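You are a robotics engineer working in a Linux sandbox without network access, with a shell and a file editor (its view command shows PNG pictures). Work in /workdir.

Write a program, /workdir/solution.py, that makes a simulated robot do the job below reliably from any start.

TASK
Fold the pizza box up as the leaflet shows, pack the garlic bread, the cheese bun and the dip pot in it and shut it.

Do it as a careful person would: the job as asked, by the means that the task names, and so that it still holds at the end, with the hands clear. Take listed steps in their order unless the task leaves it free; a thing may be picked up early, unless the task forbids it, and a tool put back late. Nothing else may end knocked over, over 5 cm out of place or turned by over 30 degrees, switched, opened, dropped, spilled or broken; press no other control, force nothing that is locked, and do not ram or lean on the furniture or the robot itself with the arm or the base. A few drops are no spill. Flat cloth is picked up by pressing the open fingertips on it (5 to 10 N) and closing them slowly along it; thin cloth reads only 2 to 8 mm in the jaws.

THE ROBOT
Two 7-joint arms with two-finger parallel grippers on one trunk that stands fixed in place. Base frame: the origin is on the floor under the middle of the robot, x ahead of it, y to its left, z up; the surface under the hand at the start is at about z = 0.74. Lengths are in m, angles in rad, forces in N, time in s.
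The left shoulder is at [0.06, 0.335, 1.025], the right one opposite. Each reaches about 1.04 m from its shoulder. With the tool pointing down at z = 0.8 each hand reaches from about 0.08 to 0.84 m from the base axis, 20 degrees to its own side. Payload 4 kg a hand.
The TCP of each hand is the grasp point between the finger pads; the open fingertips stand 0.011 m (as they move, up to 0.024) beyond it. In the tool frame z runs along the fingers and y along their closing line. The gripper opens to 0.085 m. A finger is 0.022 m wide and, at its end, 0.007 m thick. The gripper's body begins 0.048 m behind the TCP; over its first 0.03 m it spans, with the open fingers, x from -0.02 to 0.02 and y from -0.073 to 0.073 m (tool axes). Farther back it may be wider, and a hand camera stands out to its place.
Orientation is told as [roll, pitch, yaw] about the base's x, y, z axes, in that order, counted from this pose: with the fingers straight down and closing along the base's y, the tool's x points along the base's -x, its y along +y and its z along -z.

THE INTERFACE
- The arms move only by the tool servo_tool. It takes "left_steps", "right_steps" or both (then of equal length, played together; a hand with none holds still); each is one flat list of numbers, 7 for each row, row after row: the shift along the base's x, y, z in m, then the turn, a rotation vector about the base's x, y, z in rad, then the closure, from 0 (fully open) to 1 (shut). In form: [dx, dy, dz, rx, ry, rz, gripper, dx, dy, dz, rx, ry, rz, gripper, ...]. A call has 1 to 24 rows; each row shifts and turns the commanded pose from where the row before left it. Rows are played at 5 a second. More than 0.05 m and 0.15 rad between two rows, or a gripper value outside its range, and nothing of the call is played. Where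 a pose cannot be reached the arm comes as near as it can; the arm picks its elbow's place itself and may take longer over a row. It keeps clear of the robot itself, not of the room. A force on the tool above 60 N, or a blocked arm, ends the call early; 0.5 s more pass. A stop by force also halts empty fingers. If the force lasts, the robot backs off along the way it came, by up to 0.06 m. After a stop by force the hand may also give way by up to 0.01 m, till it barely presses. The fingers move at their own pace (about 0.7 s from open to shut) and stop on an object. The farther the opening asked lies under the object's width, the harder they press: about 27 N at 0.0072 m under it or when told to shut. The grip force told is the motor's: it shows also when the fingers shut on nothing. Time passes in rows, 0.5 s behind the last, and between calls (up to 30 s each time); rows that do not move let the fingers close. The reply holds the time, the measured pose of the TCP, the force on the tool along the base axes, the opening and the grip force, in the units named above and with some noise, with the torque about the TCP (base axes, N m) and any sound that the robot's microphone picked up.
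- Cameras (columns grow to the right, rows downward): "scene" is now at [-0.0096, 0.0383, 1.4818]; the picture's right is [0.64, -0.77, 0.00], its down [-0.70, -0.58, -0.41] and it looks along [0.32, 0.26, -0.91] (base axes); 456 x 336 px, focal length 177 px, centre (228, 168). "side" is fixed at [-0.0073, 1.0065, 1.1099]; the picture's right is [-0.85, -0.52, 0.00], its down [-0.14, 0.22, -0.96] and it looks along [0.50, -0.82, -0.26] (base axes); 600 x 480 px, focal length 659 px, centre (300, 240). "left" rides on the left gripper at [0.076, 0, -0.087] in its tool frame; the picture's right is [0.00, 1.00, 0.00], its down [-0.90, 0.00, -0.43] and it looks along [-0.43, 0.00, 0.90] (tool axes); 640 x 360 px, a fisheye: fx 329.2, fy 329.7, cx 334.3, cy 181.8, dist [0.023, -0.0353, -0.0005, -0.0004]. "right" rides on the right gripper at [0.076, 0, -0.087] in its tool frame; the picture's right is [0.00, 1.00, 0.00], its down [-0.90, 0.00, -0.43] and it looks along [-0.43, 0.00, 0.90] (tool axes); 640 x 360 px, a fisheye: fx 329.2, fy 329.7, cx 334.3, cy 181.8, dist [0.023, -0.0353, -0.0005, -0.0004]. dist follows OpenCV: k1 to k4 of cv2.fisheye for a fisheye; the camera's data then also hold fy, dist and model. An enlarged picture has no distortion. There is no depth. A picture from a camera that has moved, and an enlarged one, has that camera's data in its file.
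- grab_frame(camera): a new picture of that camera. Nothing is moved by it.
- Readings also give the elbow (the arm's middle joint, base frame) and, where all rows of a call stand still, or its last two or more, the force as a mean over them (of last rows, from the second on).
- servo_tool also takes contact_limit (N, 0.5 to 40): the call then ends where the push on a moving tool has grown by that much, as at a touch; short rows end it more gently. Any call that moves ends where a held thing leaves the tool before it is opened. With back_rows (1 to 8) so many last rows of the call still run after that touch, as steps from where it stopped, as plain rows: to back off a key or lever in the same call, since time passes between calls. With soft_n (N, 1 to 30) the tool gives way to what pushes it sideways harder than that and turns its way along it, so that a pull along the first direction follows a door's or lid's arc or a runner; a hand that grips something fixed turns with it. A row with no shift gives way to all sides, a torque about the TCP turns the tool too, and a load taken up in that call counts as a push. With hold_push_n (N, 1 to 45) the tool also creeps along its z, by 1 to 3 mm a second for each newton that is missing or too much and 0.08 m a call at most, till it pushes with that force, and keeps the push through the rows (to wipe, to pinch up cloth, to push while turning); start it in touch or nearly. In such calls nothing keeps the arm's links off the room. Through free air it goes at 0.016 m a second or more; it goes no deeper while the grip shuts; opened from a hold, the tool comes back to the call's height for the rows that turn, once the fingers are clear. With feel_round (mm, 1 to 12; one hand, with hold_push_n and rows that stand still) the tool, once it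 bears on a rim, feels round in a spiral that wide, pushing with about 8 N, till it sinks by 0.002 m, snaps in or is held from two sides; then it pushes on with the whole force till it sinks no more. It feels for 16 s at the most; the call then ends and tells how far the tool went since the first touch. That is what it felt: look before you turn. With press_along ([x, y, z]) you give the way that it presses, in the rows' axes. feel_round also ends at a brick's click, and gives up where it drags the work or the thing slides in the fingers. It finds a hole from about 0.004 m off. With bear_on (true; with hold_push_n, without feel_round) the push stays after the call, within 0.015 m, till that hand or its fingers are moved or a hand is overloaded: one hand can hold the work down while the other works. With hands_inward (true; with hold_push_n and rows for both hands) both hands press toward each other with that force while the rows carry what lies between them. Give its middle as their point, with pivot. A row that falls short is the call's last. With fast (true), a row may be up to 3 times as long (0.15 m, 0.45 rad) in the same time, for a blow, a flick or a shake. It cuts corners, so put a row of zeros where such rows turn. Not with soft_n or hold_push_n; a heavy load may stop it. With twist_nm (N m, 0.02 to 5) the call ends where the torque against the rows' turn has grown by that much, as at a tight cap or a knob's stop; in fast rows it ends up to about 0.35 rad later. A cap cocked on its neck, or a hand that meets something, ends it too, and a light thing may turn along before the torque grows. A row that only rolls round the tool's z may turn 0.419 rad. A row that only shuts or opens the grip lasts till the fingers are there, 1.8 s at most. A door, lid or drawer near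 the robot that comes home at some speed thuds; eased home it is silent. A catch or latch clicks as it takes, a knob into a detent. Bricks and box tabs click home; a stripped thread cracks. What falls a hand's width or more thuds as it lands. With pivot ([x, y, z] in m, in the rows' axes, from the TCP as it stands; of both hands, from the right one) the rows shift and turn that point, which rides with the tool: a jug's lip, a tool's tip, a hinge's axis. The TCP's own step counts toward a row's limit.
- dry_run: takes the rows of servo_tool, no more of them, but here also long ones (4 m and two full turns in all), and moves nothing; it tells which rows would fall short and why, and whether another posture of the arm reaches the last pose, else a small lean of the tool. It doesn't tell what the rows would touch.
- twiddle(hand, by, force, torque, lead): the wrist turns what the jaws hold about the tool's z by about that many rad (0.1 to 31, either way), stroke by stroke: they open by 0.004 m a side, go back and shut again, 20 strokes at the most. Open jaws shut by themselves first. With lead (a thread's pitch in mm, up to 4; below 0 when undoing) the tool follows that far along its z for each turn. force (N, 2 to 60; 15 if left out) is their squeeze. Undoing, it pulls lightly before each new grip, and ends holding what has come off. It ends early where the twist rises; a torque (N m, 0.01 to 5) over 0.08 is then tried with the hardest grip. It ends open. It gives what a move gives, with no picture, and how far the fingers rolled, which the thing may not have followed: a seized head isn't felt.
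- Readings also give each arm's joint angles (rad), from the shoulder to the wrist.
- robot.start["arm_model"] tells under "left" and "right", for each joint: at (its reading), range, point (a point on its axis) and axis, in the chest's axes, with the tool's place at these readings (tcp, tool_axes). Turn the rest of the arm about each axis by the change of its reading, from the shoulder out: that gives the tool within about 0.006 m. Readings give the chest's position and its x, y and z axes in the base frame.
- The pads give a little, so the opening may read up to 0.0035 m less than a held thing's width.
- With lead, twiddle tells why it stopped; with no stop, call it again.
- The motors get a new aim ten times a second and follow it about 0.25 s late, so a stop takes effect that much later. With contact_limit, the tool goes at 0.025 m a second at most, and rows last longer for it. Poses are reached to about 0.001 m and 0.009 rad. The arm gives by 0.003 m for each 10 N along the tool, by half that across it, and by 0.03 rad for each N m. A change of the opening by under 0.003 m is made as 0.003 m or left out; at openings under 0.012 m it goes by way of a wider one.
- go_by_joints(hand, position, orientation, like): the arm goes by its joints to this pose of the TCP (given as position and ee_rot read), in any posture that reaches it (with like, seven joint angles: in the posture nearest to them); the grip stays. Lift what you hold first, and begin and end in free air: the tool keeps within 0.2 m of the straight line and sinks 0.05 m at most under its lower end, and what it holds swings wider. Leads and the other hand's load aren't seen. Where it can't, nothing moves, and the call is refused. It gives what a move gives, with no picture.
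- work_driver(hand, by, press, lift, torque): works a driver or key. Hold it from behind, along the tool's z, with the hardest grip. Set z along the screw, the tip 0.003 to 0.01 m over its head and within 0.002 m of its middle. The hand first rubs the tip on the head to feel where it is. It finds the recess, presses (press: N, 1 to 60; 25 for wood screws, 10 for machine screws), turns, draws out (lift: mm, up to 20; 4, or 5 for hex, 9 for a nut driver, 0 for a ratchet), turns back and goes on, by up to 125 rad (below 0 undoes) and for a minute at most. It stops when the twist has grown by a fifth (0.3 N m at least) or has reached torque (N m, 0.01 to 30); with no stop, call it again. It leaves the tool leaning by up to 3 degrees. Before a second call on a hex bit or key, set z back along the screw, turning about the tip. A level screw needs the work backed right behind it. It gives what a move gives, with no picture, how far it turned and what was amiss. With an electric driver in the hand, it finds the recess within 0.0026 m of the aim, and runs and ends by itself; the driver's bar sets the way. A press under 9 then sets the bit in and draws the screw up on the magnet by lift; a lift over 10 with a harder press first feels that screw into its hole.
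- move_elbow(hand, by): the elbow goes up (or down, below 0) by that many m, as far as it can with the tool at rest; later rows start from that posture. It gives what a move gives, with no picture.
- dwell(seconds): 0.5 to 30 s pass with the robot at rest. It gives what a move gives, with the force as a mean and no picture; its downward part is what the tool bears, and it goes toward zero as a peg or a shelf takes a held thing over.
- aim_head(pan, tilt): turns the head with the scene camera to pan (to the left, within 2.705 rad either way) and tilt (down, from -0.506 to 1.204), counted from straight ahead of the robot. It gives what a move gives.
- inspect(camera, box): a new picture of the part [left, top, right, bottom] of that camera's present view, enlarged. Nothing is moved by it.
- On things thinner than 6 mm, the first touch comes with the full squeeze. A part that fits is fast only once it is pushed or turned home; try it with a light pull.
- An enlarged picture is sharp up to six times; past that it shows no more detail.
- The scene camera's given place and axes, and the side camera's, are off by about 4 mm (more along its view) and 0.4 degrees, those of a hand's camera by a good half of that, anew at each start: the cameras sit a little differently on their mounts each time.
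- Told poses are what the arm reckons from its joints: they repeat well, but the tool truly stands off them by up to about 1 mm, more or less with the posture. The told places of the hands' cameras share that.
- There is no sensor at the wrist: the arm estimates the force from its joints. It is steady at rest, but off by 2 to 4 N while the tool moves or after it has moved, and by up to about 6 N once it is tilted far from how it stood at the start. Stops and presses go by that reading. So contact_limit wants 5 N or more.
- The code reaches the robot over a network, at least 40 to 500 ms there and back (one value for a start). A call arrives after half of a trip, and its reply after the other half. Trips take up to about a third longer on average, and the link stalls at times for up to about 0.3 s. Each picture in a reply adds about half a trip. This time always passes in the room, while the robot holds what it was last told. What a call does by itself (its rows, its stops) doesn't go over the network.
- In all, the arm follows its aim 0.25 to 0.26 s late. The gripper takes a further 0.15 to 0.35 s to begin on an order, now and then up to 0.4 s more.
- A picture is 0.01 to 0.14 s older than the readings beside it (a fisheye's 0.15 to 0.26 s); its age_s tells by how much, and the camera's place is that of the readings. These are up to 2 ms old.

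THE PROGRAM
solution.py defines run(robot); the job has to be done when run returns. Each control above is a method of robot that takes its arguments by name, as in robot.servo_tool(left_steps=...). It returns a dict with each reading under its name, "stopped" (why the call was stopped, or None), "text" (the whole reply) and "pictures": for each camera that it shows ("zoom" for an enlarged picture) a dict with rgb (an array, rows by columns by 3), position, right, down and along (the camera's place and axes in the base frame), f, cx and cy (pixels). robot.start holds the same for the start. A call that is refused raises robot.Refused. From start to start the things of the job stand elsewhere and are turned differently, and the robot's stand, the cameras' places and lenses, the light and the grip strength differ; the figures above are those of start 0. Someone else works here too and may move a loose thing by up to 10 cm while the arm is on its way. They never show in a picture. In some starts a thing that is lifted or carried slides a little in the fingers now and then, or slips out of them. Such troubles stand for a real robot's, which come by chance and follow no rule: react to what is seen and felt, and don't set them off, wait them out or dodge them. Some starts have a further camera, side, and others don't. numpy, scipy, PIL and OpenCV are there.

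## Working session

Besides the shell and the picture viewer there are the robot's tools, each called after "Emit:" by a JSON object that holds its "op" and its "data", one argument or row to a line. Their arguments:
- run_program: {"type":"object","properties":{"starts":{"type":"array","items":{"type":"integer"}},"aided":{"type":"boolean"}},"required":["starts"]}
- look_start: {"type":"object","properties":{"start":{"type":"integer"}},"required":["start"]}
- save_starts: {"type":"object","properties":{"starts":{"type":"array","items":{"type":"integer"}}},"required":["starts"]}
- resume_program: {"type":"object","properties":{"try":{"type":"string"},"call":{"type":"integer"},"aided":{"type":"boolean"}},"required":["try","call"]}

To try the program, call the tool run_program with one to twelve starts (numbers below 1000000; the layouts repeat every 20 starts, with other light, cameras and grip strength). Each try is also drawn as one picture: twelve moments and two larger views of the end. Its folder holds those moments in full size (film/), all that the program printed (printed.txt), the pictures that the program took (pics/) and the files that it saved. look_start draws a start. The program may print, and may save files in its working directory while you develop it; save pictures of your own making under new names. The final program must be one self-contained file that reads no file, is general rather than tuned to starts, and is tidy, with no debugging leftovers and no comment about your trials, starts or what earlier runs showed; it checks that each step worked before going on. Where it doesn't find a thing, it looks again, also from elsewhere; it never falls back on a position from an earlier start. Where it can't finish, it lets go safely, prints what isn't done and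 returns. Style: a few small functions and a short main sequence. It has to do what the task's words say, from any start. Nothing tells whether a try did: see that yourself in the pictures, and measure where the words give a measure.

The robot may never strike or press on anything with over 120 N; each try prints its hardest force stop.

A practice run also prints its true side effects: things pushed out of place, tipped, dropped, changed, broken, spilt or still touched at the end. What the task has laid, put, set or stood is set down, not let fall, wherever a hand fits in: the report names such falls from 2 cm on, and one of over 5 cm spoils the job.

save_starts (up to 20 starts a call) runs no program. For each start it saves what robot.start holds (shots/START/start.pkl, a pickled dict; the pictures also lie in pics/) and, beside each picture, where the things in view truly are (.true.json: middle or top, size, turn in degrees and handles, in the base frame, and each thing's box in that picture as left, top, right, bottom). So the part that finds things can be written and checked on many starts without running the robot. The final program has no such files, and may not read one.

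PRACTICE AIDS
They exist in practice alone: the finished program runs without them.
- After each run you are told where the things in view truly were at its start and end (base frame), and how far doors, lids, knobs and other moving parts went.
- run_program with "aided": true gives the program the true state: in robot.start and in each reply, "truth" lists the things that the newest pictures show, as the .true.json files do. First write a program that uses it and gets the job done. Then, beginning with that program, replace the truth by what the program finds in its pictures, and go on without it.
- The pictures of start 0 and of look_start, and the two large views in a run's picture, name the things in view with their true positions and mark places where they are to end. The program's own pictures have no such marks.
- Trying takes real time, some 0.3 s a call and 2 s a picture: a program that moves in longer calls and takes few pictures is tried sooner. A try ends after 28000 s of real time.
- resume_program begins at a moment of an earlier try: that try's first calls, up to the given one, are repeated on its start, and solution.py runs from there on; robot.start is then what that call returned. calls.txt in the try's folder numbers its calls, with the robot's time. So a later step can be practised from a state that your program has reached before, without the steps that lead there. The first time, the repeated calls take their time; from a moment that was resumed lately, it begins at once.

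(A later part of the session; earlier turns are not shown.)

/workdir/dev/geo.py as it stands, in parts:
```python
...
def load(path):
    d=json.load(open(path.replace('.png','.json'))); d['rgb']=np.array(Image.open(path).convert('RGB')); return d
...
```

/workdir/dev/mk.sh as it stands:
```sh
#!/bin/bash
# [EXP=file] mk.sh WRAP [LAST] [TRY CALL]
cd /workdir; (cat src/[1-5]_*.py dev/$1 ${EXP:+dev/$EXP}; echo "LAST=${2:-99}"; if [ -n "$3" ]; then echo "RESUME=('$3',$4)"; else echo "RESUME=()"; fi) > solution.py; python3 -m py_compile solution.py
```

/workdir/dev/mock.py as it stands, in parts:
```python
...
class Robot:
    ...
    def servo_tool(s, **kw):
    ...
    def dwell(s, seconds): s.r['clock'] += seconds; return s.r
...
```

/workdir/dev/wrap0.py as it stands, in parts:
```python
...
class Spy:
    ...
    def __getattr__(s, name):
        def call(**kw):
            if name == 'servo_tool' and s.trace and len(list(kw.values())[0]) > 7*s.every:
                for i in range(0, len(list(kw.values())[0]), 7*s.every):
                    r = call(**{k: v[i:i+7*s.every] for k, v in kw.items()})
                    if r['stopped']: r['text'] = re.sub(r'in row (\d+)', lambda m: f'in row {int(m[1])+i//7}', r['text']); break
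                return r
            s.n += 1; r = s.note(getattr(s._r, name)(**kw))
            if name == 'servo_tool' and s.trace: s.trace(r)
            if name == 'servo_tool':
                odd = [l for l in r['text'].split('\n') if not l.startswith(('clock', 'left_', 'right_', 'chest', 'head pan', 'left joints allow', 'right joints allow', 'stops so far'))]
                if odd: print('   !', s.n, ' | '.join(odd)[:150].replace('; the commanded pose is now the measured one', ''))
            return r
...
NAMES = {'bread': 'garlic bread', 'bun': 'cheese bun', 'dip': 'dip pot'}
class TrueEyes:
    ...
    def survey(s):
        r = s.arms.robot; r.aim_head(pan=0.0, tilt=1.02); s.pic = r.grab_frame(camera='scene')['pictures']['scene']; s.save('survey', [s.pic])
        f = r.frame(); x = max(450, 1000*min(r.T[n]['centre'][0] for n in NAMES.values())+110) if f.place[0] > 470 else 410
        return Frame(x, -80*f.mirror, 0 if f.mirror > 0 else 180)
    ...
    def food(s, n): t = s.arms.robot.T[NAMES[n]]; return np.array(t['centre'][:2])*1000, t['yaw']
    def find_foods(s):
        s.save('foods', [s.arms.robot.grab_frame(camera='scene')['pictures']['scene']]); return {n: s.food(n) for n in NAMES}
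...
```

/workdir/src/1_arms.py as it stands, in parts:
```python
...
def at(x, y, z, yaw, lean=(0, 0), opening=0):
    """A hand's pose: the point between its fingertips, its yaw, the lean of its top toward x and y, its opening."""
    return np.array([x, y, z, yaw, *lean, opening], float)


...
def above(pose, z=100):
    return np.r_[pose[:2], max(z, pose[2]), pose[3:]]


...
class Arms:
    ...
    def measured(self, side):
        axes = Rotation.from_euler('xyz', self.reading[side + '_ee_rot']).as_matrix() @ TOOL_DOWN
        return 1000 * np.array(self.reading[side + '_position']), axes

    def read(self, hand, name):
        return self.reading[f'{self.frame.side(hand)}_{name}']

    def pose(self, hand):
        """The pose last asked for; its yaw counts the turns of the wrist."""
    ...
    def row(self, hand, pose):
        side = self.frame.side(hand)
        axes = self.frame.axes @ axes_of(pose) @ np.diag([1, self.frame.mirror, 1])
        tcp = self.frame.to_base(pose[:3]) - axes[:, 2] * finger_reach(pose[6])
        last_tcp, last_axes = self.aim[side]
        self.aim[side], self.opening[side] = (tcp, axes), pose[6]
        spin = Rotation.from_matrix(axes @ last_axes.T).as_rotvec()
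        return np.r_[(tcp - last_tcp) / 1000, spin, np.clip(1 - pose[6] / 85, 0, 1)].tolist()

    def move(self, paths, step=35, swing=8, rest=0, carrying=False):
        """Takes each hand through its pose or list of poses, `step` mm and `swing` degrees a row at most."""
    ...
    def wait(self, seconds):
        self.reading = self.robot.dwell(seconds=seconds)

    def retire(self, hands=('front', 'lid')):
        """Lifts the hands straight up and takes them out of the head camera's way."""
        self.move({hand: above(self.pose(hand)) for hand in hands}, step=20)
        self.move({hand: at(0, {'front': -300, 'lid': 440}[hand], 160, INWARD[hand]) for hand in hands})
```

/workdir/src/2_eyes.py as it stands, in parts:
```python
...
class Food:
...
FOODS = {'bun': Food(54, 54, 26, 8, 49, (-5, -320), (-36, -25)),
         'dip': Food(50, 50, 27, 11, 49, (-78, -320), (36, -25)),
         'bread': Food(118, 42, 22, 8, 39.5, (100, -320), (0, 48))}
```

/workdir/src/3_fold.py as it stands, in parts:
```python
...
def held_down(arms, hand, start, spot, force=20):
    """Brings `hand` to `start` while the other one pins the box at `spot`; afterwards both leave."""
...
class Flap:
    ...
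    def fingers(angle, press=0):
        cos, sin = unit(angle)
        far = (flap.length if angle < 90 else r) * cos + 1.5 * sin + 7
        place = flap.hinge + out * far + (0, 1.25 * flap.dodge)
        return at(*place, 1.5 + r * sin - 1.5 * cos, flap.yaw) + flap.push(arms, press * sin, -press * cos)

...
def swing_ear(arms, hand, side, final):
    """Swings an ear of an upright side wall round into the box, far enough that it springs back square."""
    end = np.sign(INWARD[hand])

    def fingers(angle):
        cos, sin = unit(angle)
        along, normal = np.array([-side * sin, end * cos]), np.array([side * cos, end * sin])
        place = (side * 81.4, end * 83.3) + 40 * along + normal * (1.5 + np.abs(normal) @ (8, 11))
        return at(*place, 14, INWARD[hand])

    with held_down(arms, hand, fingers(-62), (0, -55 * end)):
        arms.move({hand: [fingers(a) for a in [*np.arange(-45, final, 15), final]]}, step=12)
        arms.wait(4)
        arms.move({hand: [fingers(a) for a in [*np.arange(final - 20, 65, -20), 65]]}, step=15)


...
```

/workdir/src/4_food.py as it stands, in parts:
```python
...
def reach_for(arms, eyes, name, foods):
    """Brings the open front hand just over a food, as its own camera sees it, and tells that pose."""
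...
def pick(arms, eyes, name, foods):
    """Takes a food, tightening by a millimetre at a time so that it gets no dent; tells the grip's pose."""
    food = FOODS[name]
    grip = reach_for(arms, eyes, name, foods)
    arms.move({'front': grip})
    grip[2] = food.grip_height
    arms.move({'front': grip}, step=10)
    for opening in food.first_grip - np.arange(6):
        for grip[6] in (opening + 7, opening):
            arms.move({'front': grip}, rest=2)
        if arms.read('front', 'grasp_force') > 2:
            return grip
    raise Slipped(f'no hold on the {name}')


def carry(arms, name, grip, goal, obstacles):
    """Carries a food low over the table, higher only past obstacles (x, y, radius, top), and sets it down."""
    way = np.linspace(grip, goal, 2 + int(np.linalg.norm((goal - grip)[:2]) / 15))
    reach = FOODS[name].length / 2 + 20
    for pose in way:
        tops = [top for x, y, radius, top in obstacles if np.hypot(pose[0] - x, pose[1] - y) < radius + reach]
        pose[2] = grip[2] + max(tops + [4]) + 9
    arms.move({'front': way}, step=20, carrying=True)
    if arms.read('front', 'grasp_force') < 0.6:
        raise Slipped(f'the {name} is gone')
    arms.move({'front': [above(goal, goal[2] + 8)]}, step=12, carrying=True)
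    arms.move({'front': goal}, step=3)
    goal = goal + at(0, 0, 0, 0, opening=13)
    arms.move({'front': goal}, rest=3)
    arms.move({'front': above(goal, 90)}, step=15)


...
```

```bash
cd /workdir && cat > dev/x1.py <<'E'
def experiment(arms, eyes):
    r = arms.robot
    def show(t, a): print(t, 1000*np.array(a['right_position']), 1000*np.array(a['right_ee_rot']))
    show('0', r.dwell(seconds=0.5))
    for k in range(4): a = r.servo_tool(right_steps=[0.00004, 0.00014, 0, 0, 0.00004, 0.0004, 0]*24)
    show('96 rows', a)
    arms.reading = a; arms.aim = {s: arms.measured(s) for s in arms.aim}
    arms.move({'lid': at(0, 420, 240, 90, opening=85), 'front': at(0, -420, 240, -90, opening=85)})
    arms.frame = eyes.survey()
    foods = eyes.find_foods()
    for name in ('bread', 'dip', 'bun'):
        grip = reach_for(arms, eyes, name, foods); arms.aim = {s: arms.measured(s) for s in arms.aim}
        arms.move({'front': grip}); grip[2] = FOODS[name].grip_height; arms.move({'front': grip}, step=10)
        for opening in FOODS[name].first_grip + 1.5 - np.arange(4):
            for grip[6] in (opening + 7, opening): arms.move({'front': grip}, rest=2)
            print(name, opening, 1000*arms.read('front', 'opening'), arms.read('front', 'grasp_force'))
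            if arms.read('front', 'grasp_force') > 3.5: break
        for z in (3, 6, 12, 30, 12, 0):
            arms.move({'front': grip+at(0, 0, z, 0)}); print('  ', z, 1000*arms.read('front', 'opening'), arms.read('front', 'grasp_force'), r.T[NAMES[name]]['centre'])
        grip[6] += 15; arms.move({'front': grip}, rest=3); arms.move({'front': above(grip)})
E
EXP=x1.py dev/mk.sh wrap0.py 99
```

```text
(no output)
```

Emit:
{"op": "run_program", "data": {
  "starts": [0],
  "aided": true
}}

```text
start 0: the program ran to its end; ended at 109 s after 71 calls; force stops 0; side effects: none; picture: runs/058_start0/film.png
truly, at the start (base frame, m): pizza box middle [0.465, 0.181, 0.741], turned -19.0 degrees; garlic bread middle [0.289, 0.276, 0.751], turned -94.0 degrees; pizza box inside top [0.466, 0.183, 0.743], turned -19.0 degrees; cheese bun middle [0.244, 0.143, 0.753], turned -46.0 degrees; dip pot middle [0.306, -0.038, 0.753], turned 166.0 degrees; pizza box lid flap middle [0.569, 0.481, 0.741], turned to 0.0 degrees (shut 90.0, open 0.0); pizza box left lid wing middle [0.447, 0.42, 0.741], turned to 0.0 degrees (shut 90.0, open 0.0); pizza box lid middle [0.536, 0.386, 0.741], turned to 0.0 degrees (shut 90.0, open 0.0); pizza box right lid wing middle [0.627, 0.357, 0.741], turned to 0.0 degrees (shut 90.0, open 0.0); pizza box inner wall middle [0.411, 0.025, 0.741], turned to 0.0 degrees (shut 90.0, open 0.0); pizza box wall top middle [0.42, 0.051, 0.741], turned to -0.0 degrees (shut 90.0, open 0.0); pizza box front wall middle [0.429, 0.076, 0.741], turned to -0.0 degrees (shut 90.0, open 0.0); pizza box left front ear middle [0.329, 0.109, 0.741], turned to -0.0 degrees (shut 90.0, open 0.0); pizza box back wall middle [0.501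, 0.286, 0.741], turned to -0.0 degrees (shut 90.0, open 0.0); pizza box left back ear middle [0.402, 0.32, 0.741], turned to 0.0 degrees (shut 90.0, open 0.0); pizza box right front ear middle [0.528, 0.04, 0.741], turned to -0.0 degrees (shut 90.0, open 0.0)
truly, at the end (base frame, m): pizza box middle [0.465, 0.181, 0.741], turned -19.0 degrees; garlic bread middle [0.289, 0.276, 0.751], turned -94.0 degrees; pizza box inside top [0.466, 0.183, 0.743], turned -19.0 degrees; cheese bun middle [0.245, 0.143, 0.753], turned -47.0 degrees; dip pot middle [0.307, -0.038, 0.753], turned 167.0 degrees; pizza box left front ear middle [0.329, 0.109, 0.741], turned to -0.0 degrees (shut 90.0, open 0.0); pizza box left side middle [0.365, 0.216, 0.741], turned to 0.0 degrees (shut 90.0, open 0.0); pizza box front wall middle [0.429, 0.076, 0.741], turned to -0.0 degrees (shut 90.0, open 0.0); pizza box wall top middle [0.42, 0.051, 0.741], turned to -0.0 degrees (shut 90.0, open 0.0); pizza box inner wall middle [0.411, 0.025, 0.741], turned to 0.0 degrees (shut 90.0, open 0.0); pizza box left lid wing middle [0.447, 0.42, 0.741], turned to 0.0 degrees (shut 90.0, open 0.0); pizza box left back ear middle [0.402, 0.32, 0.741], turned to 0.0 degrees (shut 90.0, open 0.0); pizza box lid middle [0.536, 0.386, 0.741], turned to 0.0 degrees (shut 90.0, open 0.0); pizza box lid flap middle [0.569, 0.481, 0.741], turned to 0.0 degrees (shut 90.0, open 0.0); pizza box back wall middle [0.501, 0.286, 0.741], turned to -0.0 degrees (shut 90.0, open 0.0); pizza box right lid wing middle [0.627, 0.357, 0.741], turned to 0.0 degrees (shut 90.0, open 0.0)
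truly, parts that move: pizza box lid flap turns from 90 (shut) to 0 (open) degrees: 0 at the start, 0 to 0 on the way, 0 at the end; pizza box left lid wing turns from 90 (shut) to 0 (open) degrees: 0 at the start, 0 to 0 on the way, 0 at the end; pizza box lid turns from 90 (shut) to 0 (open) degrees: 0 at the start, 0 to 0 on the way, 0 at the end; pizza box right lid wing turns from 90 (shut) to 0 (open) degrees: 0 at the start, 0 to 0 on the way, 0 at the end; pizza box inner wall turns from 90 (shut) to 0 (open) degrees: 0 at the start, 0 to 0 on the way, 0 at the end; pizza box wall top turns from 90 (shut) to 0 (open) degrees: -0 at the start, -0 to -0 on the way, -0 at the end; pizza box front wall turns from 90 (shut) to 0 (open) degrees: -0 at the start, -0 to -0 on the way, -0 at the end; pizza box left front ear turns from 90 (shut) to 0 (open) degrees: -0 at the start, -0 to -0 on the way, -0 at the end
0 [ 374.7  -33.1 1043. ] [0. 0. 0.]
96 rows [ 374.1  -23.8 1043.4] [ 0.  0. 35.]
bread 41.0 41.6 0.5
bread 40.0 39.300000000000004 2.0
bread 39.0 39.699999999999996 1.1
bread 38.0 38.4 1.8
   3 38.4 1.9 [0.289, 0.276, 0.753]
   6 38.4 1.6 [0.289, 0.277, 0.756]
   12 38.4 1.6 [0.289, 0.276, 0.762]
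   30 38.4 1.6 [0.289, 0.276, 0.78]
   12 38.4 1.7 [0.289, 0.277, 0.763]
   0 38.4 2.5 [0.289, 0.276, 0.751]
dip 50.5 50.4 0.0
dip 49.5 49.099999999999994 0.1
dip 48.5 48.7 1.0
dip 47.5 48.7 1.4
   3 48.7 1.6 [0.307, -0.038, 0.757]
   6 48.7 2.0 [0.307, -0.038, 0.76]
   12 48.7 1.7 [0.307, -0.037, 0.766]
   30 48.7 2.0 [0.306, -0.038, 0.784]
   12 48.7 1.5 [0.307, -0.038, 0.765]
   0 48.7 2.1 [0.306, -0.038, 0.754]
bun 50.5 50.8 1.1
bun 49.5 50.4 1.4
bun 48.5 49.6 3.5
bun 47.5 48.300000000000004 3.3
   3 48.099999999999994 1.8 [0.244, 0.143, 0.756]
   6 48.099999999999994 2.0 [0.244, 0.143, 0.76]
   12 48.099999999999994 2.3 [0.244, 0.144, 0.766]
   30 48.099999999999994 1.9 [0.244, 0.144, 0.783]
   12 48.099999999999994 1.7 [0.244, 0.143, 0.765]
   0 48.099999999999994 1.2 [0.244, 0.143, 0.753]
```

```bash
cd /workdir && grep -n "ear(b" dev/e1[0-9].py | head; python3 - <<'E'
s=open('src/1_arms.py').read()
s=s.replace("""        self.aim[side], self.opening[side] = (tcp, axes), pose[6]
        spin = Rotation.from_matrix(axes @ last_axes.T).as_rotvec()
        return np.r_[(tcp - last_tcp) / 1000, spin, np.clip(1 - pose[6] / 85, 0, 1)].tolist()
""","""        shift = np.round((tcp - last_tcp) / 1000, 4)        # the robot takes four decimals
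        spin = np.round(Rotation.from_matrix(axes @ last_axes.T).as_rotvec(), 4)
        self.aim[side] = last_tcp + 1000 * shift, Rotation.from_rotvec(spin).as_matrix() @ last_axes
        self.opening[side] = pose[6]
        return np.r_[shift, spin, np.clip(1 - pose[6] / 85, 0, 1)].tolist()
""")
open('src/1_arms.py','w').write(s)
E
```

```text
dev/e13.py:6:        ear(b, 'lid', s, 1, 155, (0, -45), 90, 0); b.look()
```

```bash
cd /workdir && python3 - <<'E'
s=open('src/3_fold.py').read()
s=s.replace("with held_down(arms, hand, fingers(-62), (0, -55 * end)):","with held_down(arms, hand, fingers(-62), (-30 * side, -35) if hand == 'lid' else (0, 55)):")
open('src/3_fold.py','w').write(s)
s=open('src/4_food.py').read()
s=s.replace("""    for opening in food.first_grip - np.arange(6):
        for grip[6] in (opening + 7, opening):
            arms.move({'front': grip}, rest=2)
        if arms.read('front', 'grasp_force') > 2:
            return grip
""","""    for opening in food.first_grip - np.arange(7):
        arms.move({'front': [np.r_[grip[:6], opening + 7]] * 4 + [np.r_[grip[:6], opening]] * 4})
        if arms.grip_force('front') > 2.5:
            return arms.pose('front')
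""")
s=s.replace("if arms.read('front', 'grasp_force') < 0.6:","if arms.grip_force('front') < 0.8:")
open('src/4_food.py','w').write(s)
s=open('src/1_arms.py').read()
s=s.replace("""    def retire(self""","""    def grip_force(self, hand):
        """The mean of a few readings, since one alone is too noisy for soft food."""
        forces = [self.read(hand, 'grasp_force')]
        for _ in range(2):
            self.wait(0.5)
            forces.append(self.read(hand, 'grasp_force'))
        return np.mean(forces)

    def retire(self""")
open('src/1_arms.py','w').write(s)
s=open('src/2_eyes.py').read()
s=s.replace("Food(50, 50, 27, 11, 49,","Food(50, 50, 27, 11, 48,")
open('src/2_eyes.py','w').write(s)
E
dev/mk.sh wrap0.py && python3 dev/mock.py 8 | tail -3
```

```text
#394 723s dip box[0. 0.] 0.0d 
== shut from call 394
#412 772s shut box[0. 0.] 0.0d 
  File "<stdin>", line 18
    s=s.replace("""    def retire(self""","""    def grip_force(self, hand):
                                          ^^^^^^^^^^^^^^^^^^^^^^^^^^^^^^^^^^
SyntaxError: invalid syntax. Perhaps you forgot a comma?
```

Emit:
{"op": "run_program", "data": {
  "starts": [0,5,13,17],
  "aided": true
}}

```text
start 0: the program ran to its end; ended at 130 s after 83 calls; force stops 0; side effects: none; picture: runs/059_start0/film.png
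truly, at the start (base frame, m): pizza box middle [0.465, 0.181, 0.741], turned -19.0 degrees; garlic bread middle [0.289, 0.276, 0.751], turned -94.0 degrees; pizza box inside top [0.466, 0.183, 0.743], turned -19.0 degrees; cheese bun middle [0.244, 0.143, 0.753], turned -46.0 degrees; dip pot middle [0.306, -0.038, 0.753], turned 166.0 degrees; pizza box lid flap middle [0.569, 0.481, 0.741], turned to 0.0 degrees (shut 90.0, open 0.0); pizza box left lid wing middle [0.447, 0.42, 0.741], turned to 0.0 degrees (shut 90.0, open 0.0); pizza box lid middle [0.536, 0.386, 0.741], turned to 0.0 degrees (shut 90.0, open 0.0); pizza box right lid wing middle [0.627, 0.357, 0.741], turned to 0.0 degrees (shut 90.0, open 0.0); pizza box inner wall middle [0.411, 0.025, 0.741], turned to 0.0 degrees (shut 90.0, open 0.0); pizza box wall top middle [0.42, 0.051, 0.741], turned to -0.0 degrees (shut 90.0, open 0.0); pizza box front wall middle [0.429, 0.076, 0.741], turned to -0.0 degrees (shut 90.0, open 0.0); pizza box left front ear middle [0.329, 0.109, 0.741], turned to -0.0 degrees (shut 90.0, open 0.0); pizza box back wall middle [0.501, 0.286, 0.741], turned to -0.0 degrees (shut 90.0, open 0.0); pizza box left back ear middle [0.402, 0.32, 0.741], turned to 0.0 degrees (shut 90.0, open 0.0); pizza box right front ear middle [0.528, 0.04, 0.741], turned to -0.0 degrees (shut 90.0, open 0.0)
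truly, at the end (base frame, m): pizza box middle [0.465, 0.181, 0.741], turned -19.0 degrees; garlic bread middle [0.289, 0.276, 0.751], turned -94.0 degrees; pizza box inside top [0.466, 0.183, 0.743], turned -19.0 degrees; cheese bun middle [0.406, -0.4, 0.753], turned -46.0 degrees; dip pot middle [0.34, -0.188, 0.753], turned 168.0 degrees; pizza box left lid wing middle [0.447, 0.42, 0.741], turned to 0.0 degrees (shut 90.0, open 0.0); pizza box lid middle [0.536, 0.386, 0.741], turned to 0.0 degrees (shut 90.0, open 0.0); pizza box left back ear middle [0.402, 0.32, 0.741], turned to 0.0 degrees (shut 90.0, open 0.0); pizza box lid flap middle [0.569, 0.481, 0.741], turned to 0.0 degrees (shut 90.0, open 0.0); pizza box back wall middle [0.501, 0.286, 0.741], turned to -0.0 degrees (shut 90.0, open 0.0); pizza box right lid wing middle [0.627, 0.357, 0.741], turned to 0.0 degrees (shut 90.0, open 0.0); pizza box left side middle [0.365, 0.216, 0.741], turned to 0.0 degrees (shut 90.0, open 0.0); pizza box right back ear middle [0.601, 0.251, 0.741], turned to 0.0 degrees (shut 90.0, open 0.0); pizza box right side middle [0.565, 0.147, 0.741], turned to 0.0 degrees (shut 90.0, open 0.0); pizza box left front ear middle [0.329, 0.109, 0.741], turned to -0.0 degrees (shut 90.0, open 0.0); pizza box front wall middle [0.429, 0.076, 0.741], turned to -0.0 degrees (shut 90.0, open 0.0)
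truly, parts that move: pizza box lid flap turns from 90 (shut) to 0 (open) degrees: 0 at the start, 0 to 0 on the way, 0 at the end; pizza box left lid wing turns from 90 (shut) to 0 (open) degrees: 0 at the start, 0 to 0 on the way, 0 at the end; pizza box lid turns from 90 (shut) to 0 (open) degrees: 0 at the start, 0 to 0 on the way, 0 at the end; pizza box right lid wing turns from 90 (shut) to 0 (open) degrees: 0 at the start, 0 to 0 on the way, 0 at the end; pizza box inner wall turns from 90 (shut) to 0 (open) degrees: 0 at the start, 0 to 0 on the way, 0 at the end; pizza box wall top turns from 90 (shut) to 0 (open) degrees: -0 at the start, -0 to -0 on the way, -0 at the end; pizza box front wall turns from 90 (shut) to 0 (open) degrees: -0 at the start, -0 to -0 on the way, -0 at the end; pizza box left front ear turns from 90 (shut) to 0 (open) degrees: -0 at the start, -0 to -0 on the way, -0 at the end
== clear_table from call 0
   ! 33 stopped in row 3 (right hand): the held thing left the tool
   ! 50 stopped in row 2 (right hand): the held thing left the tool
   ! 65 stopped in row 3 (right hand): the held thing left the tool
   ! 80 stopped in row 3 (right hand): the held thing left the tool
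TROUBLE 83 cannot move the dip {'front': array([   0., -300.,  160.,  -90.,   -0.,    0.,    0.]), 'lid': array([ 40. , 500.2, 240. ,  90.1,  -0.3,  -0.1,  85. ])} ['run:698', 'clear_table:542', 'move_food:529']

start 5: the program ran to its end; ended at 42 s after 21 calls; force stops 0; side effects: none; picture: runs/059_start5/film.png
truly, at the start (base frame, m): pizza box middle [0.664, -0.052, 0.741], turned -180.0 degrees; garlic bread middle [0.465, 0.168, 0.751], turned 45.0 degrees; pizza box inside top [0.664, -0.054, 0.743], turned -180.0 degrees; cheese bun middle [0.464, -0.123, 0.753], turned 86.0 degrees; dip pot middle [0.429, -0.321, 0.753], turned -31.0 degrees; pizza box right lid wing middle [0.569, -0.272, 0.741], turned to 0.0 degrees (shut 90.0, open 0.0); pizza box lid flap middle [0.666, -0.369, 0.741], turned to 0.0 degrees (shut 90.0, open 0.0); pizza box lid middle [0.665, -0.268, 0.741], turned to 0.0 degrees (shut 90.0, open 0.0); pizza box right back ear middle [0.559, -0.163, 0.741], turned to 0.0 degrees (shut 90.0, open 0.0); pizza box right front ear middle [0.557, 0.06, 0.741], turned to -0.0 degrees (shut 90.0, open 0.0); pizza box left lid wing middle [0.761, -0.271, 0.741], turned to 0.0 degrees (shut 90.0, open 0.0); pizza box back wall middle [0.664, -0.163, 0.741], turned to -0.0 degrees (shut 90.0, open 0.0); pizza box right side middle [0.558, -0.053, 0.741], turned to 0.0 degrees (shut 90.0, open 0.0); pizza box inner wall middle [0.662, 0.113, 0.741], turned to 0.0 degrees (shut 90.0, open 0.0); pizza box wall top middle [0.663, 0.086, 0.741], turned to -0.0 degrees (shut 90.0, open 0.0); pizza box front wall middle [0.663, 0.059, 0.741], turned to -0.0 degrees (shut 90.0, open 0.0)
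truly, at the end (base frame, m): pizza box middle [0.664, -0.052, 0.741], turned -180.0 degrees; garlic bread middle [0.465, 0.168, 0.751], turned 45.0 degrees; pizza box inside top [0.664, -0.054, 0.743], turned -180.0 degrees; cheese bun middle [0.535, 0.4, 0.753], turned 86.0 degrees; dip pot middle [0.429, -0.321, 0.753], turned -31.0 degrees; pizza box right lid wing middle [0.569, -0.272, 0.741], turned to 0.0 degrees (shut 90.0, open 0.0); pizza box right back ear middle [0.559, -0.163, 0.741], turned to 0.0 degrees (shut 90.0, open 0.0); pizza box lid middle [0.665, -0.268, 0.741], turned to 0.0 degrees (shut 90.0, open 0.0); pizza box lid flap middle [0.666, -0.369, 0.741], turned to 0.0 degrees (shut 90.0, open 0.0); pizza box back wall middle [0.664, -0.163, 0.741], turned to -0.0 degrees (shut 90.0, open 0.0); pizza box right side middle [0.558, -0.053, 0.741], turned to 0.0 degrees (shut 90.0, open 0.0); pizza box left lid wing middle [0.761, -0.271, 0.741], turned to 0.0 degrees (shut 90.0, open 0.0); pizza box left back ear middle [0.77, -0.161, 0.741], turned to 0.0 degrees (shut 90.0, open 0.0); pizza box right front ear middle [0.557, 0.06, 0.741], turned to -0.0 degrees (shut 90.0, open 0.0); pizza box left side middle [0.769, -0.051, 0.741], turned to 0.0 degrees (shut 90.0, open 0.0); pizza box front wall middle [0.663, 0.059, 0.741], turned to -0.0 degrees (shut 90.0, open 0.0)
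truly, parts that move: pizza box right lid wing turns from 90 (shut) to 0 (open) degrees: 0 at the start, 0 to 0 on the way, 0 at the end; pizza box lid flap turns from 90 (shut) to 0 (open) degrees: 0 at the start, 0 to 0 on the way, 0 at the end; pizza box lid turns from 90 (shut) to 0 (open) degrees: 0 at the start, 0 to 0 on the way, 0 at the end; pizza box right back ear turns from 90 (shut) to 0 (open) degrees: 0 at the start, 0 to 0 on the way, 0 at the end; pizza box right front ear turns from 90 (shut) to 0 (open) degrees: -0 at the start, -0 to -0 on the way, -0 at the end; pizza box left lid wing turns from 90 (shut) to 0 (open) degrees: 0 at the start, 0 to 0 on the way, 0 at the end; pizza box back wall turns from 90 (shut) to 0 (open) degrees: -0 at the start, -0 to -0 on the way, -0 at the end; pizza box right side turns from 90 (shut) to 0 (open) degrees: 0 at the start, 0 to 0 on the way, 0 at the end
== clear_table from call 0
   ! 21 left hand out of reach, approached as far as the arm can: row 22 (row 22: the arm is stretched; short by 0.034 m and 0.07 rad)
TROUBLE 21 an arm was stopped (out of reach) {'front': array([-104.5,  365.2,   95. ,   -4.8,    0.1,    0.1,   72. ]), 'lid': array([-88.9, 500.1, 240. ,  90.1,  -0.1,  -0.1,  85. ])} ['run:698', 'clear_table:542', 'move_food:520', 'pick:486', 'reach_for:473', 'move:149', 'play:164']

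start 13: the program ran to its end; ended at 171 s after 94 calls; force stops 0; side effects: dip pot broken; picture: runs/059_start13/film.png
truly, at the start (base frame, m): pizza box middle [0.601, -0.115, 0.741], turned 164.0 degrees; garlic bread middle [0.468, 0.137, 0.751], turned -71.0 degrees; pizza box inside top [0.6, -0.117, 0.743], turned 164.0 degrees; cheese bun middle [0.426, 0.003, 0.753], turned 141.0 degrees; dip pot middle [0.4, -0.163, 0.753], turned -101.0 degrees; pizza box right front ear middle [0.529, 0.021, 0.741], turned to -0.0 degrees (shut 90.0, open 0.0); pizza box inner wall middle [0.645, 0.044, 0.741], turned to 0.0 degrees (shut 90.0, open 0.0); pizza box right back ear middle [0.469, -0.193, 0.741], turned to 0.0 degrees (shut 90.0, open 0.0); pizza box wall top middle [0.638, 0.018, 0.741], turned to -0.0 degrees (shut 90.0, open 0.0); pizza box front wall middle [0.63, -0.009, 0.741], turned to -0.0 degrees (shut 90.0, open 0.0); pizza box right lid wing middle [0.449, -0.301, 0.741], turned to 0.0 degrees (shut 90.0, open 0.0); pizza box right side middle [0.499, -0.087, 0.741], turned to 0.0 degrees (shut 90.0, open 0.0); pizza box back wall middle [0.571, -0.222, 0.741], turned to -0.0 degrees (shut 90.0, open 0.0); pizza box lid middle [0.542, -0.324, 0.741], turned to 0.0 degrees (shut 90.0, open 0.0); pizza box left front ear middle [0.732, -0.036, 0.741], turned to -0.0 degrees (shut 90.0, open 0.0); pizza box lid flap middle [0.515, -0.421, 0.741], turned to 0.0 degrees (shut 90.0, open 0.0)
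truly, at the end (base frame, m): pizza box middle [0.601, -0.115, 0.741], turned 164.0 degrees; garlic bread middle [0.468, 0.137, 0.751], turned -71.0 degrees; pizza box inside top [0.6, -0.117, 0.743], turned 164.0 degrees; cheese bun middle [0.506, 0.4, 0.753], turned 141.0 degrees; dip pot middle [0.402, -0.159, 0.753], turned -101.0 degrees; pizza box lid flap middle [0.515, -0.421, 0.741], turned to 0.0 degrees (shut 90.0, open 0.0); pizza box right lid wing middle [0.449, -0.301, 0.741], turned to 0.0 degrees (shut 90.0, open 0.0); pizza box lid middle [0.542, -0.324, 0.741], turned to 0.0 degrees (shut 90.0, open 0.0); pizza box left lid wing middle [0.634, -0.352, 0.741], turned to 0.0 degrees (shut 90.0, open 0.0); pizza box right back ear middle [0.469, -0.193, 0.741], turned to 0.0 degrees (shut 90.0, open 0.0); pizza box back wall middle [0.571, -0.222, 0.741], turned to -0.0 degrees (shut 90.0, open 0.0); pizza box left back ear middle [0.673, -0.25, 0.741], turned to 0.0 degrees (shut 90.0, open 0.0); pizza box right front ear middle [0.529, 0.021, 0.741], turned to -0.0 degrees (shut 90.0, open 0.0); pizza box inner wall middle [0.645, 0.044, 0.741], turned to 0.0 degrees (shut 90.0, open 0.0); pizza box right side middle [0.499, -0.087, 0.741], turned to 0.0 degrees (shut 90.0, open 0.0); pizza box wall top middle [0.638, 0.018, 0.741], turned to -0.0 degrees (shut 90.0, open 0.0)
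truly, parts that move: pizza box right front ear turns from 90 (shut) to 0 (open) degrees: -0 at the start, -0 to -0 on the way, -0 at the end; pizza box inner wall turns from 90 (shut) to 0 (open) degrees: 0 at the start, 0 to 0 on the way, 0 at the end; pizza box right back ear turns from 90 (shut) to 0 (open) degrees: 0 at the start, 0 to 0 on the way, 0 at the end; pizza box wall top turns from 90 (shut) to 0 (open) degrees: -0 at the start, -0 to -0 on the way, -0 at the end; pizza box front wall turns from 90 (shut) to 0 (open) degrees: -0 at the start, -0 to -0 on the way, -0 at the end; pizza box right lid wing turns from 90 (shut) to 0 (open) degrees: 0 at the start, 0 to 0 on the way, 0 at the end; pizza box right side turns from 90 (shut) to 0 (open) degrees: 0 at the start, 0 to 0 on the way, 0 at the end; pizza box back wall turns from 90 (shut) to 0 (open) degrees: -0 at the start, -0 to -0 on the way, -0 at the end
== clear_table from call 0
   ! 32 stopped in row 1 (left hand): the held thing left the tool
   ! 51 heard: crack | stopped in row 2 (left hand): the held thing left the tool
TROUBLE 94 cannot move the dip {'front': array([  -0., -300.,  160.,  -90.,    0.,   -0.,    0.]), 'lid': array([-59.9, 500.2, 240.2,  89.8,   0. ,   0.2,  85. ])} ['run:698', 'clear_table:542', 'move_food:529']

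start 17: the program ran to its end; ended at 463 s after 262 calls; force stops 1, the hardest at 60 N; side effects: none; picture: runs/059_start17/film.png
truly, at the start (base frame, m): pizza box middle [0.588, 0.139, 0.741], turned 164.0 degrees; garlic bread middle [0.425, 0.228, 0.751], turned -102.0 degrees; pizza box inside top [0.587, 0.137, 0.743], turned 164.0 degrees; cheese bun middle [0.377, 0.106, 0.753], turned -54.0 degrees; dip pot middle [0.334, -0.056, 0.753], turned -36.0 degrees; pizza box right front ear middle [0.518, 0.277, 0.741], turned to -0.0 degrees (shut 90.0, open 0.0); pizza box inner wall middle [0.634, 0.298, 0.741], turned to 0.0 degrees (shut 90.0, open 0.0); pizza box wall top middle [0.627, 0.272, 0.741], turned to -0.0 degrees (shut 90.0, open 0.0); pizza box right lid wing middle [0.435, -0.045, 0.741], turned to 0.0 degrees (shut 90.0, open 0.0); pizza box front wall middle [0.619, 0.245, 0.741], turned to -0.0 degrees (shut 90.0, open 0.0); pizza box right back ear middle [0.456, 0.063, 0.741], turned to 0.0 degrees (shut 90.0, open 0.0); pizza box right side middle [0.486, 0.169, 0.741], turned to 0.0 degrees (shut 90.0, open 0.0); pizza box lid middle [0.527, -0.069, 0.741], turned to 0.0 degrees (shut 90.0, open 0.0); pizza box lid flap middle [0.499, -0.165, 0.741], turned to 0.0 degrees (shut 90.0, open 0.0); pizza box back wall middle [0.557, 0.033, 0.741], turned to -0.0 degrees (shut 90.0, open 0.0); pizza box left front ear middle [0.721, 0.217, 0.741], turned to -0.0 degrees (shut 90.0, open 0.0)
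truly, at the end (base frame, m): pizza box middle [0.46, 0.092, 0.742], turned 178.0 degrees; garlic bread middle [0.549, 0.401, 0.751], turned -179.0 degrees; pizza box inside top [0.46, 0.09, 0.743], turned 178.0 degrees; cheese bun middle [0.445, 0.401, 0.753], turned -56.0 degrees; dip pot middle [0.372, 0.401, 0.753], turned -35.0 degrees; pizza box wall top middle [0.462, 0.175, 0.789], turned to 94.5 degrees (shut 90.0, open 0.0); pizza box inner wall middle [0.462, 0.171, 0.765], turned to 84.6 degrees (shut 90.0, open 0.0); pizza box front wall middle [0.462, 0.178, 0.766], turned to 89.4 degrees (shut 90.0, open 0.0); pizza box left back ear middle [0.549, -0.019, 0.765], turned to -24.4 degrees (shut 90.0, open 0.0); pizza box left front ear middle [0.515, 0.173, 0.766], turned to 89.6 degrees (shut 90.0, open 0.0); pizza box right front ear middle [0.41, 0.177, 0.766], turned to 89.6 degrees (shut 90.0, open 0.0); pizza box left side middle [0.541, 0.089, 0.766], turned to 89.8 degrees (shut 90.0, open 0.0); pizza box right side middle [0.378, 0.094, 0.766], turned to 89.8 degrees (shut 90.0, open 0.0); pizza box back wall middle [0.456, -0.019, 0.742], turned to -0.1 degrees (shut 90.0, open 0.0); pizza box left lid wing middle [0.548, -0.131, 0.742], turned to 0.1 degrees (shut 90.0, open 0.0); pizza box lid middle [0.452, -0.125, 0.741], turned to 0.1 degrees (shut 90.0, open 0.0)
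truly, parts that move: pizza box right front ear turns from 90 (shut) to 0 (open) degrees: -0 at the start, -44.1 to 154.5 on the way, 89.6 at the end; pizza box inner wall turns from 90 (shut) to 0 (open) degrees: 0 at the start, 0 to 107.7 on the way, 84.6 at the end; pizza box wall top turns from 90 (shut) to 0 (open) degrees: -0 at the start, -0 to 98.2 on the way, 94.5 at the end; pizza box right lid wing turns from 90 (shut) to 0 (open) degrees: 0 at the start, 0 to 0.1 on the way, 0.1 at the end; pizza box front wall turns from 90 (shut) to 0 (open) degrees: -0 at the start, -0 to 90.6 on the way, 89.4 at the end; pizza box right back ear turns from 90 (shut) to 0 (open) degrees: 0 at the start, -44.1 to 0 on the way, -18.9 at the end; pizza box right side turns from 90 (shut) to 0 (open) degrees: 0 at the start, 0 to 150.7 on the way, 89.8 at the end; pizza box lid turns from 90 (shut) to 0 (open) degrees: 0 at the start, -0.1 to 0.1 on the way, 0.1 at the end
== clear_table from call 0
   ! 12 stopped in row 3 (left hand): the held thing left the tool
   ! 47 stopped in row 3 (left hand): the held thing left the tool
== place_box from call 74
#77 116s flat box[138. -59.] -16.2d 
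#85 130s flat box[26.7 -8. ] -5.5d 
#93 140s flat box[10.7 -2. ] -2.6d 
#104 155s calibrated box[0. 0.] 0.0d 
== fold_sides from call 104
#119 184s lift box[ 0.1 -0.3] -0.2d ns=57
#131 209s over box[ 0.6 -0.3] -0.3d nbe=-19 nfe=-19 ns=87
#146 240s lift box[-0.4 -0.3] 0.5d fs=58
#158 265s over box[-0.7  0.3] 0.1d fbe=-24 ffe=-24 fs=88
== front_ears from call 158
#170 290s ear box[-0.  -0.1] -0.0d ffe=89 fs=82
#182 316s ear box[ 0. -0.] 0.1d nfe=89 ns=82
#194 337s square box[ 3.7 -1.5] -2.2d ns=87
#206 358s square box[-5.1 -1.7] 2.5d fs=88
== front_wall from call 206
#223 396s front box[-0.3 -1.1] 0.0d fw=50 iw=1 wt=7
== front_roll from call 223
   ! 231 stopped in row 5 (left hand): the held thing left the tool
   ! 233 stopped in row 5 (left hand): the held thing left the tool
#252 446s rolled box[ 0.6 -2.3] 0.2d fs=90 fw=90 iw=101 ns=89 wt=78
   ! 254 heard: click, click
#260 457s locked box[0. 0.] 0.0d iw=89 wt=90
== back_ears from call 260
   ! 262 stopped in row 6 (left hand): the force on the tool passed its limit at 60 N (the readings are from after the stop); the commanded pose is now the mea
TROUBLE 262 an arm was stopped (stopped in row 6 (left hand): the force on the tool passed its limit at 60 N (the readings are from after the stop); the commanded pose is now the measured one) {'front': array([  1.8, -54. ,  18.5, -89.5,  -0.4, -23.2,   0. ]), 'lid': array([124.4,  88.2,  12.8,  90.1,   0.1,   0. ,   0. ])} ['run:698', 'back_ears:587', 'swing_ear:300', '__enter__:141', 'held_down:207', 'move:149', 'play:164']
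```

```bash
cd /workdir && cat > /tmp/ed.py <<'E'
def sub(path, *pairs):
    s = open(path).read()
    for a, b in zip(pairs[::2], pairs[1::2]):
        assert s.count(a) == 1, (path, s.count(a), a[:60])
        s = s.replace(a, b)
    open(path, 'w').write(s)
E
cp /tmp/ed.py dev/ed.py; python3 - <<'E'
import sys; sys.path.insert(0,'dev')
from ed import sub
sub('src/3_fold.py',"with held_down(arms, hand, fingers(-62), (0, -55 * end)):","with held_down(arms, hand, fingers(-62), (-30 * side, -35) if hand == 'lid' else (0, 55)):")
sub('src/1_arms.py','    def retire(self','''    def grip_force(self, hand):
        """The mean of a few readings, since one alone is too noisy for soft food."""
        forces = [self.read(hand, 'grasp_force')]
        for _ in range(2):
            self.wait(0.5)
            forces.append(self.read(hand, 'grasp_force'))
        return np.mean(forces)

    def retire(self''')
sub('dev/wrap0.py',"            if name == 'servo_tool' and s.trace: s.trace(r)\n","""            if name == 'servo_tool' and s.trace: s.trace(r)
            if 'left_position' in r and 'left_joint angles' in r:
                with open('log.txt', 'a') as f: print(s.n, name[:5], f"{r['clock']:.1f}", *[f"| {1000*np.array(r[h+'_position'])} F{np.array(r[h+'_contact_force'])} w{1000*r[h+'_opening']:.1f}/{85*(1-kw[h+'_steps'][-1]) if h+'_steps' in kw else -1:.1f} g{r[h+'_grasp_force']} q{np.array(r[h+'_joint angles'])}" for h in ('left', 'right')], r['stopped'] or '', file=f)
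""")
E
cat > dev/x1.py <<'E'
def experiment(arms, eyes):
    r = arms.robot
    arms.move({'lid': at(0, 420, 240, 90, opening=85), 'front': at(0, -420, 240, -90, opening=85)})
    arms.frame = eyes.survey()
    foods = eyes.find_foods()
    for name, asks in (('bread', (40, 39, 38, 37, 36, 35)), ('dip', (49, 48, 47, 46, 45, 44, 43, 42))):
        for opening in asks:
            foods = eyes.find_foods()
            grip = reach_for(arms, eyes, name, foods)
            arms.move({'front': grip}); grip[2] = FOODS[name].grip_height; arms.move({'front': grip}, step=10)
            arms.move({'front': [np.r_[grip[:6], opening + 7]] * 4 + [np.r_[grip[:6], opening]] * 4}); grip[6] = opening
            g = [arms.read('front', 'grasp_force')]
            for _ in range(3): arms.wait(0.5); g.append(arms.read('front', 'grasp_force'))
            w = 1000*arms.read('front', 'opening'); out = []
            for d in ((0, 0, 13), (0, 40, 13), (0, 0, 13), (0, 0, 0)):
                arms.move({'front': grip+at(*d, 0)}, step=20); out.append(f"{arms.read('front', 'grasp_force')}@{1000*r.T[NAMES[name]]['centre'][2]-740:.0f}")
            print(name, opening, f'{w:.1f}', g, *out, arms.heard); arms.heard = ''
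            grip[6] += 15; arms.move({'front': grip}, rest=3); arms.move({'front': above(grip, 45)})
E
EXP=x1.py dev/mk.sh wrap0.py 99; python3 - <<'E'
import json,glob,numpy as np
for s in range(20):
    T={t['name']:t for f in glob.glob(f'/workdir/shots/{s}/pics/*.true.json') for t in (lambda d:d if isinstance(d,list) else d['things'])(json.load(open(f)))}
    b=T['pizza box']; m=1 if abs(b['yaw'])<90 else -1
    sh=np.array([0.06,-0.335*m])
    print(s,m,b['centre'][:2],b['yaw'],*[f"{n[:3]} {T[n]['centre'][:2]} {np.hypot(*(T[n]['centre'][:2]-sh)):.2f}" for n in ('garlic bread','cheese bun','dip pot') if n in T])
E
```

```text
0 1 [0.465, 0.181] -19.0 gar [0.289, 0.276] 0.65 che [0.244, 0.143] 0.51 dip [0.306, -0.038] 0.39
1 -1 [0.669, -0.014] -178.0 gar [0.487, 0.177] 0.46 che [0.43, 0.066] 0.46 dip [0.447, -0.147] 0.62
2 -1 [0.633, -0.053] 168.0 gar [0.469, 0.117] 0.46 che [0.426, -0.019] 0.51 dip [0.43, -0.161] 0.62
3 -1 [0.484, -0.042] -161.0 gar [0.404, 0.215] 0.36 che [0.286, -0.094] 0.48 dip [0.315, -0.179] 0.57
4 1 [0.573, 0.148] 28.0 gar [0.373, 0.185] 0.61 che [0.467, -0.105] 0.47 dip [0.411, -0.246] 0.36
5 -1 [0.664, -0.052] -180.0 gar [0.465, 0.168] 0.44 che [0.464, -0.123] 0.61 dip [0.429, -0.321] 0.75
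6 -1 [0.497, 0.044] -172.0 gar [0.406, 0.319] 0.35 che [0.319, 0.005] 0.42 dip [0.346, -0.17] 0.58
7 -1 [0.526, -0.073] 178.0 gar [0.349, 0.13] 0.35 che [0.342, -0.089] 0.51 dip [0.341, -0.173] 0.58
8 -1 [0.463, 0.09] -174.0 gar [0.236, 0.094] 0.30 che [0.253, -0.045] 0.43 dip [0.229, -0.185] 0.55
9 -1 [0.588, -0.084] -170.0 gar [0.438, 0.129] 0.43 che [0.421, -0.037] 0.52 dip [0.438, -0.249] 0.70
10 1 [0.626, -0.079] -8.0 gar [0.449, -0.06] 0.48 che [0.45, -0.186] 0.42 dip [0.436, -0.271] 0.38
11 -1 [0.581, -0.094] 168.0 gar [0.418, 0.065] 0.45 che [0.404, -0.244] 0.67 dip [0.395, -0.066] 0.52
12 1 [0.462, 0.018] -4.0 gar [0.308, 0.176] 0.57 che [0.381, -0.257] 0.33 dip [0.282, -0.022] 0.38
13 -1 [0.601, -0.115] 164.0 gar [0.468, 0.137] 0.45 che [0.426, 0.003] 0.49 dip [0.4, -0.163] 0.60
14 -1 [0.512, -0.015] 160.0 gar [0.337, 0.134] 0.34 che [0.286, -0.088] 0.48 dip [0.28, -0.311] 0.68
15 -1 [0.549, 0.014] 163.0 gar [0.351, 0.239] 0.31 che [0.346, 0.071] 0.39 dip [0.339, -0.163] 0.57
16 -1 [0.423, -0.126] 165.0 gar [0.322, 0.117] 0.34 che [0.239, -0.111] 0.48 dip [0.212, -0.236] 0.59
17 -1 [0.588, 0.139] 164.0 gar [0.425, 0.228] 0.38 che [0.377, 0.106] 0.39 dip [0.334, -0.056] 0.48
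18 -1 [0.553, -0.122] -179.0 gar [0.412, 0.064] 0.44 che [0.383, -0.305] 0.72 dip [0.376, -0.221] 0.64
19 -1 [0.515, 0.169] 177.0 gar [0.323, 0.339] 0.26 che [0.334, 0.025] 0.41 dip [0.334, -0.16] 0.57
```

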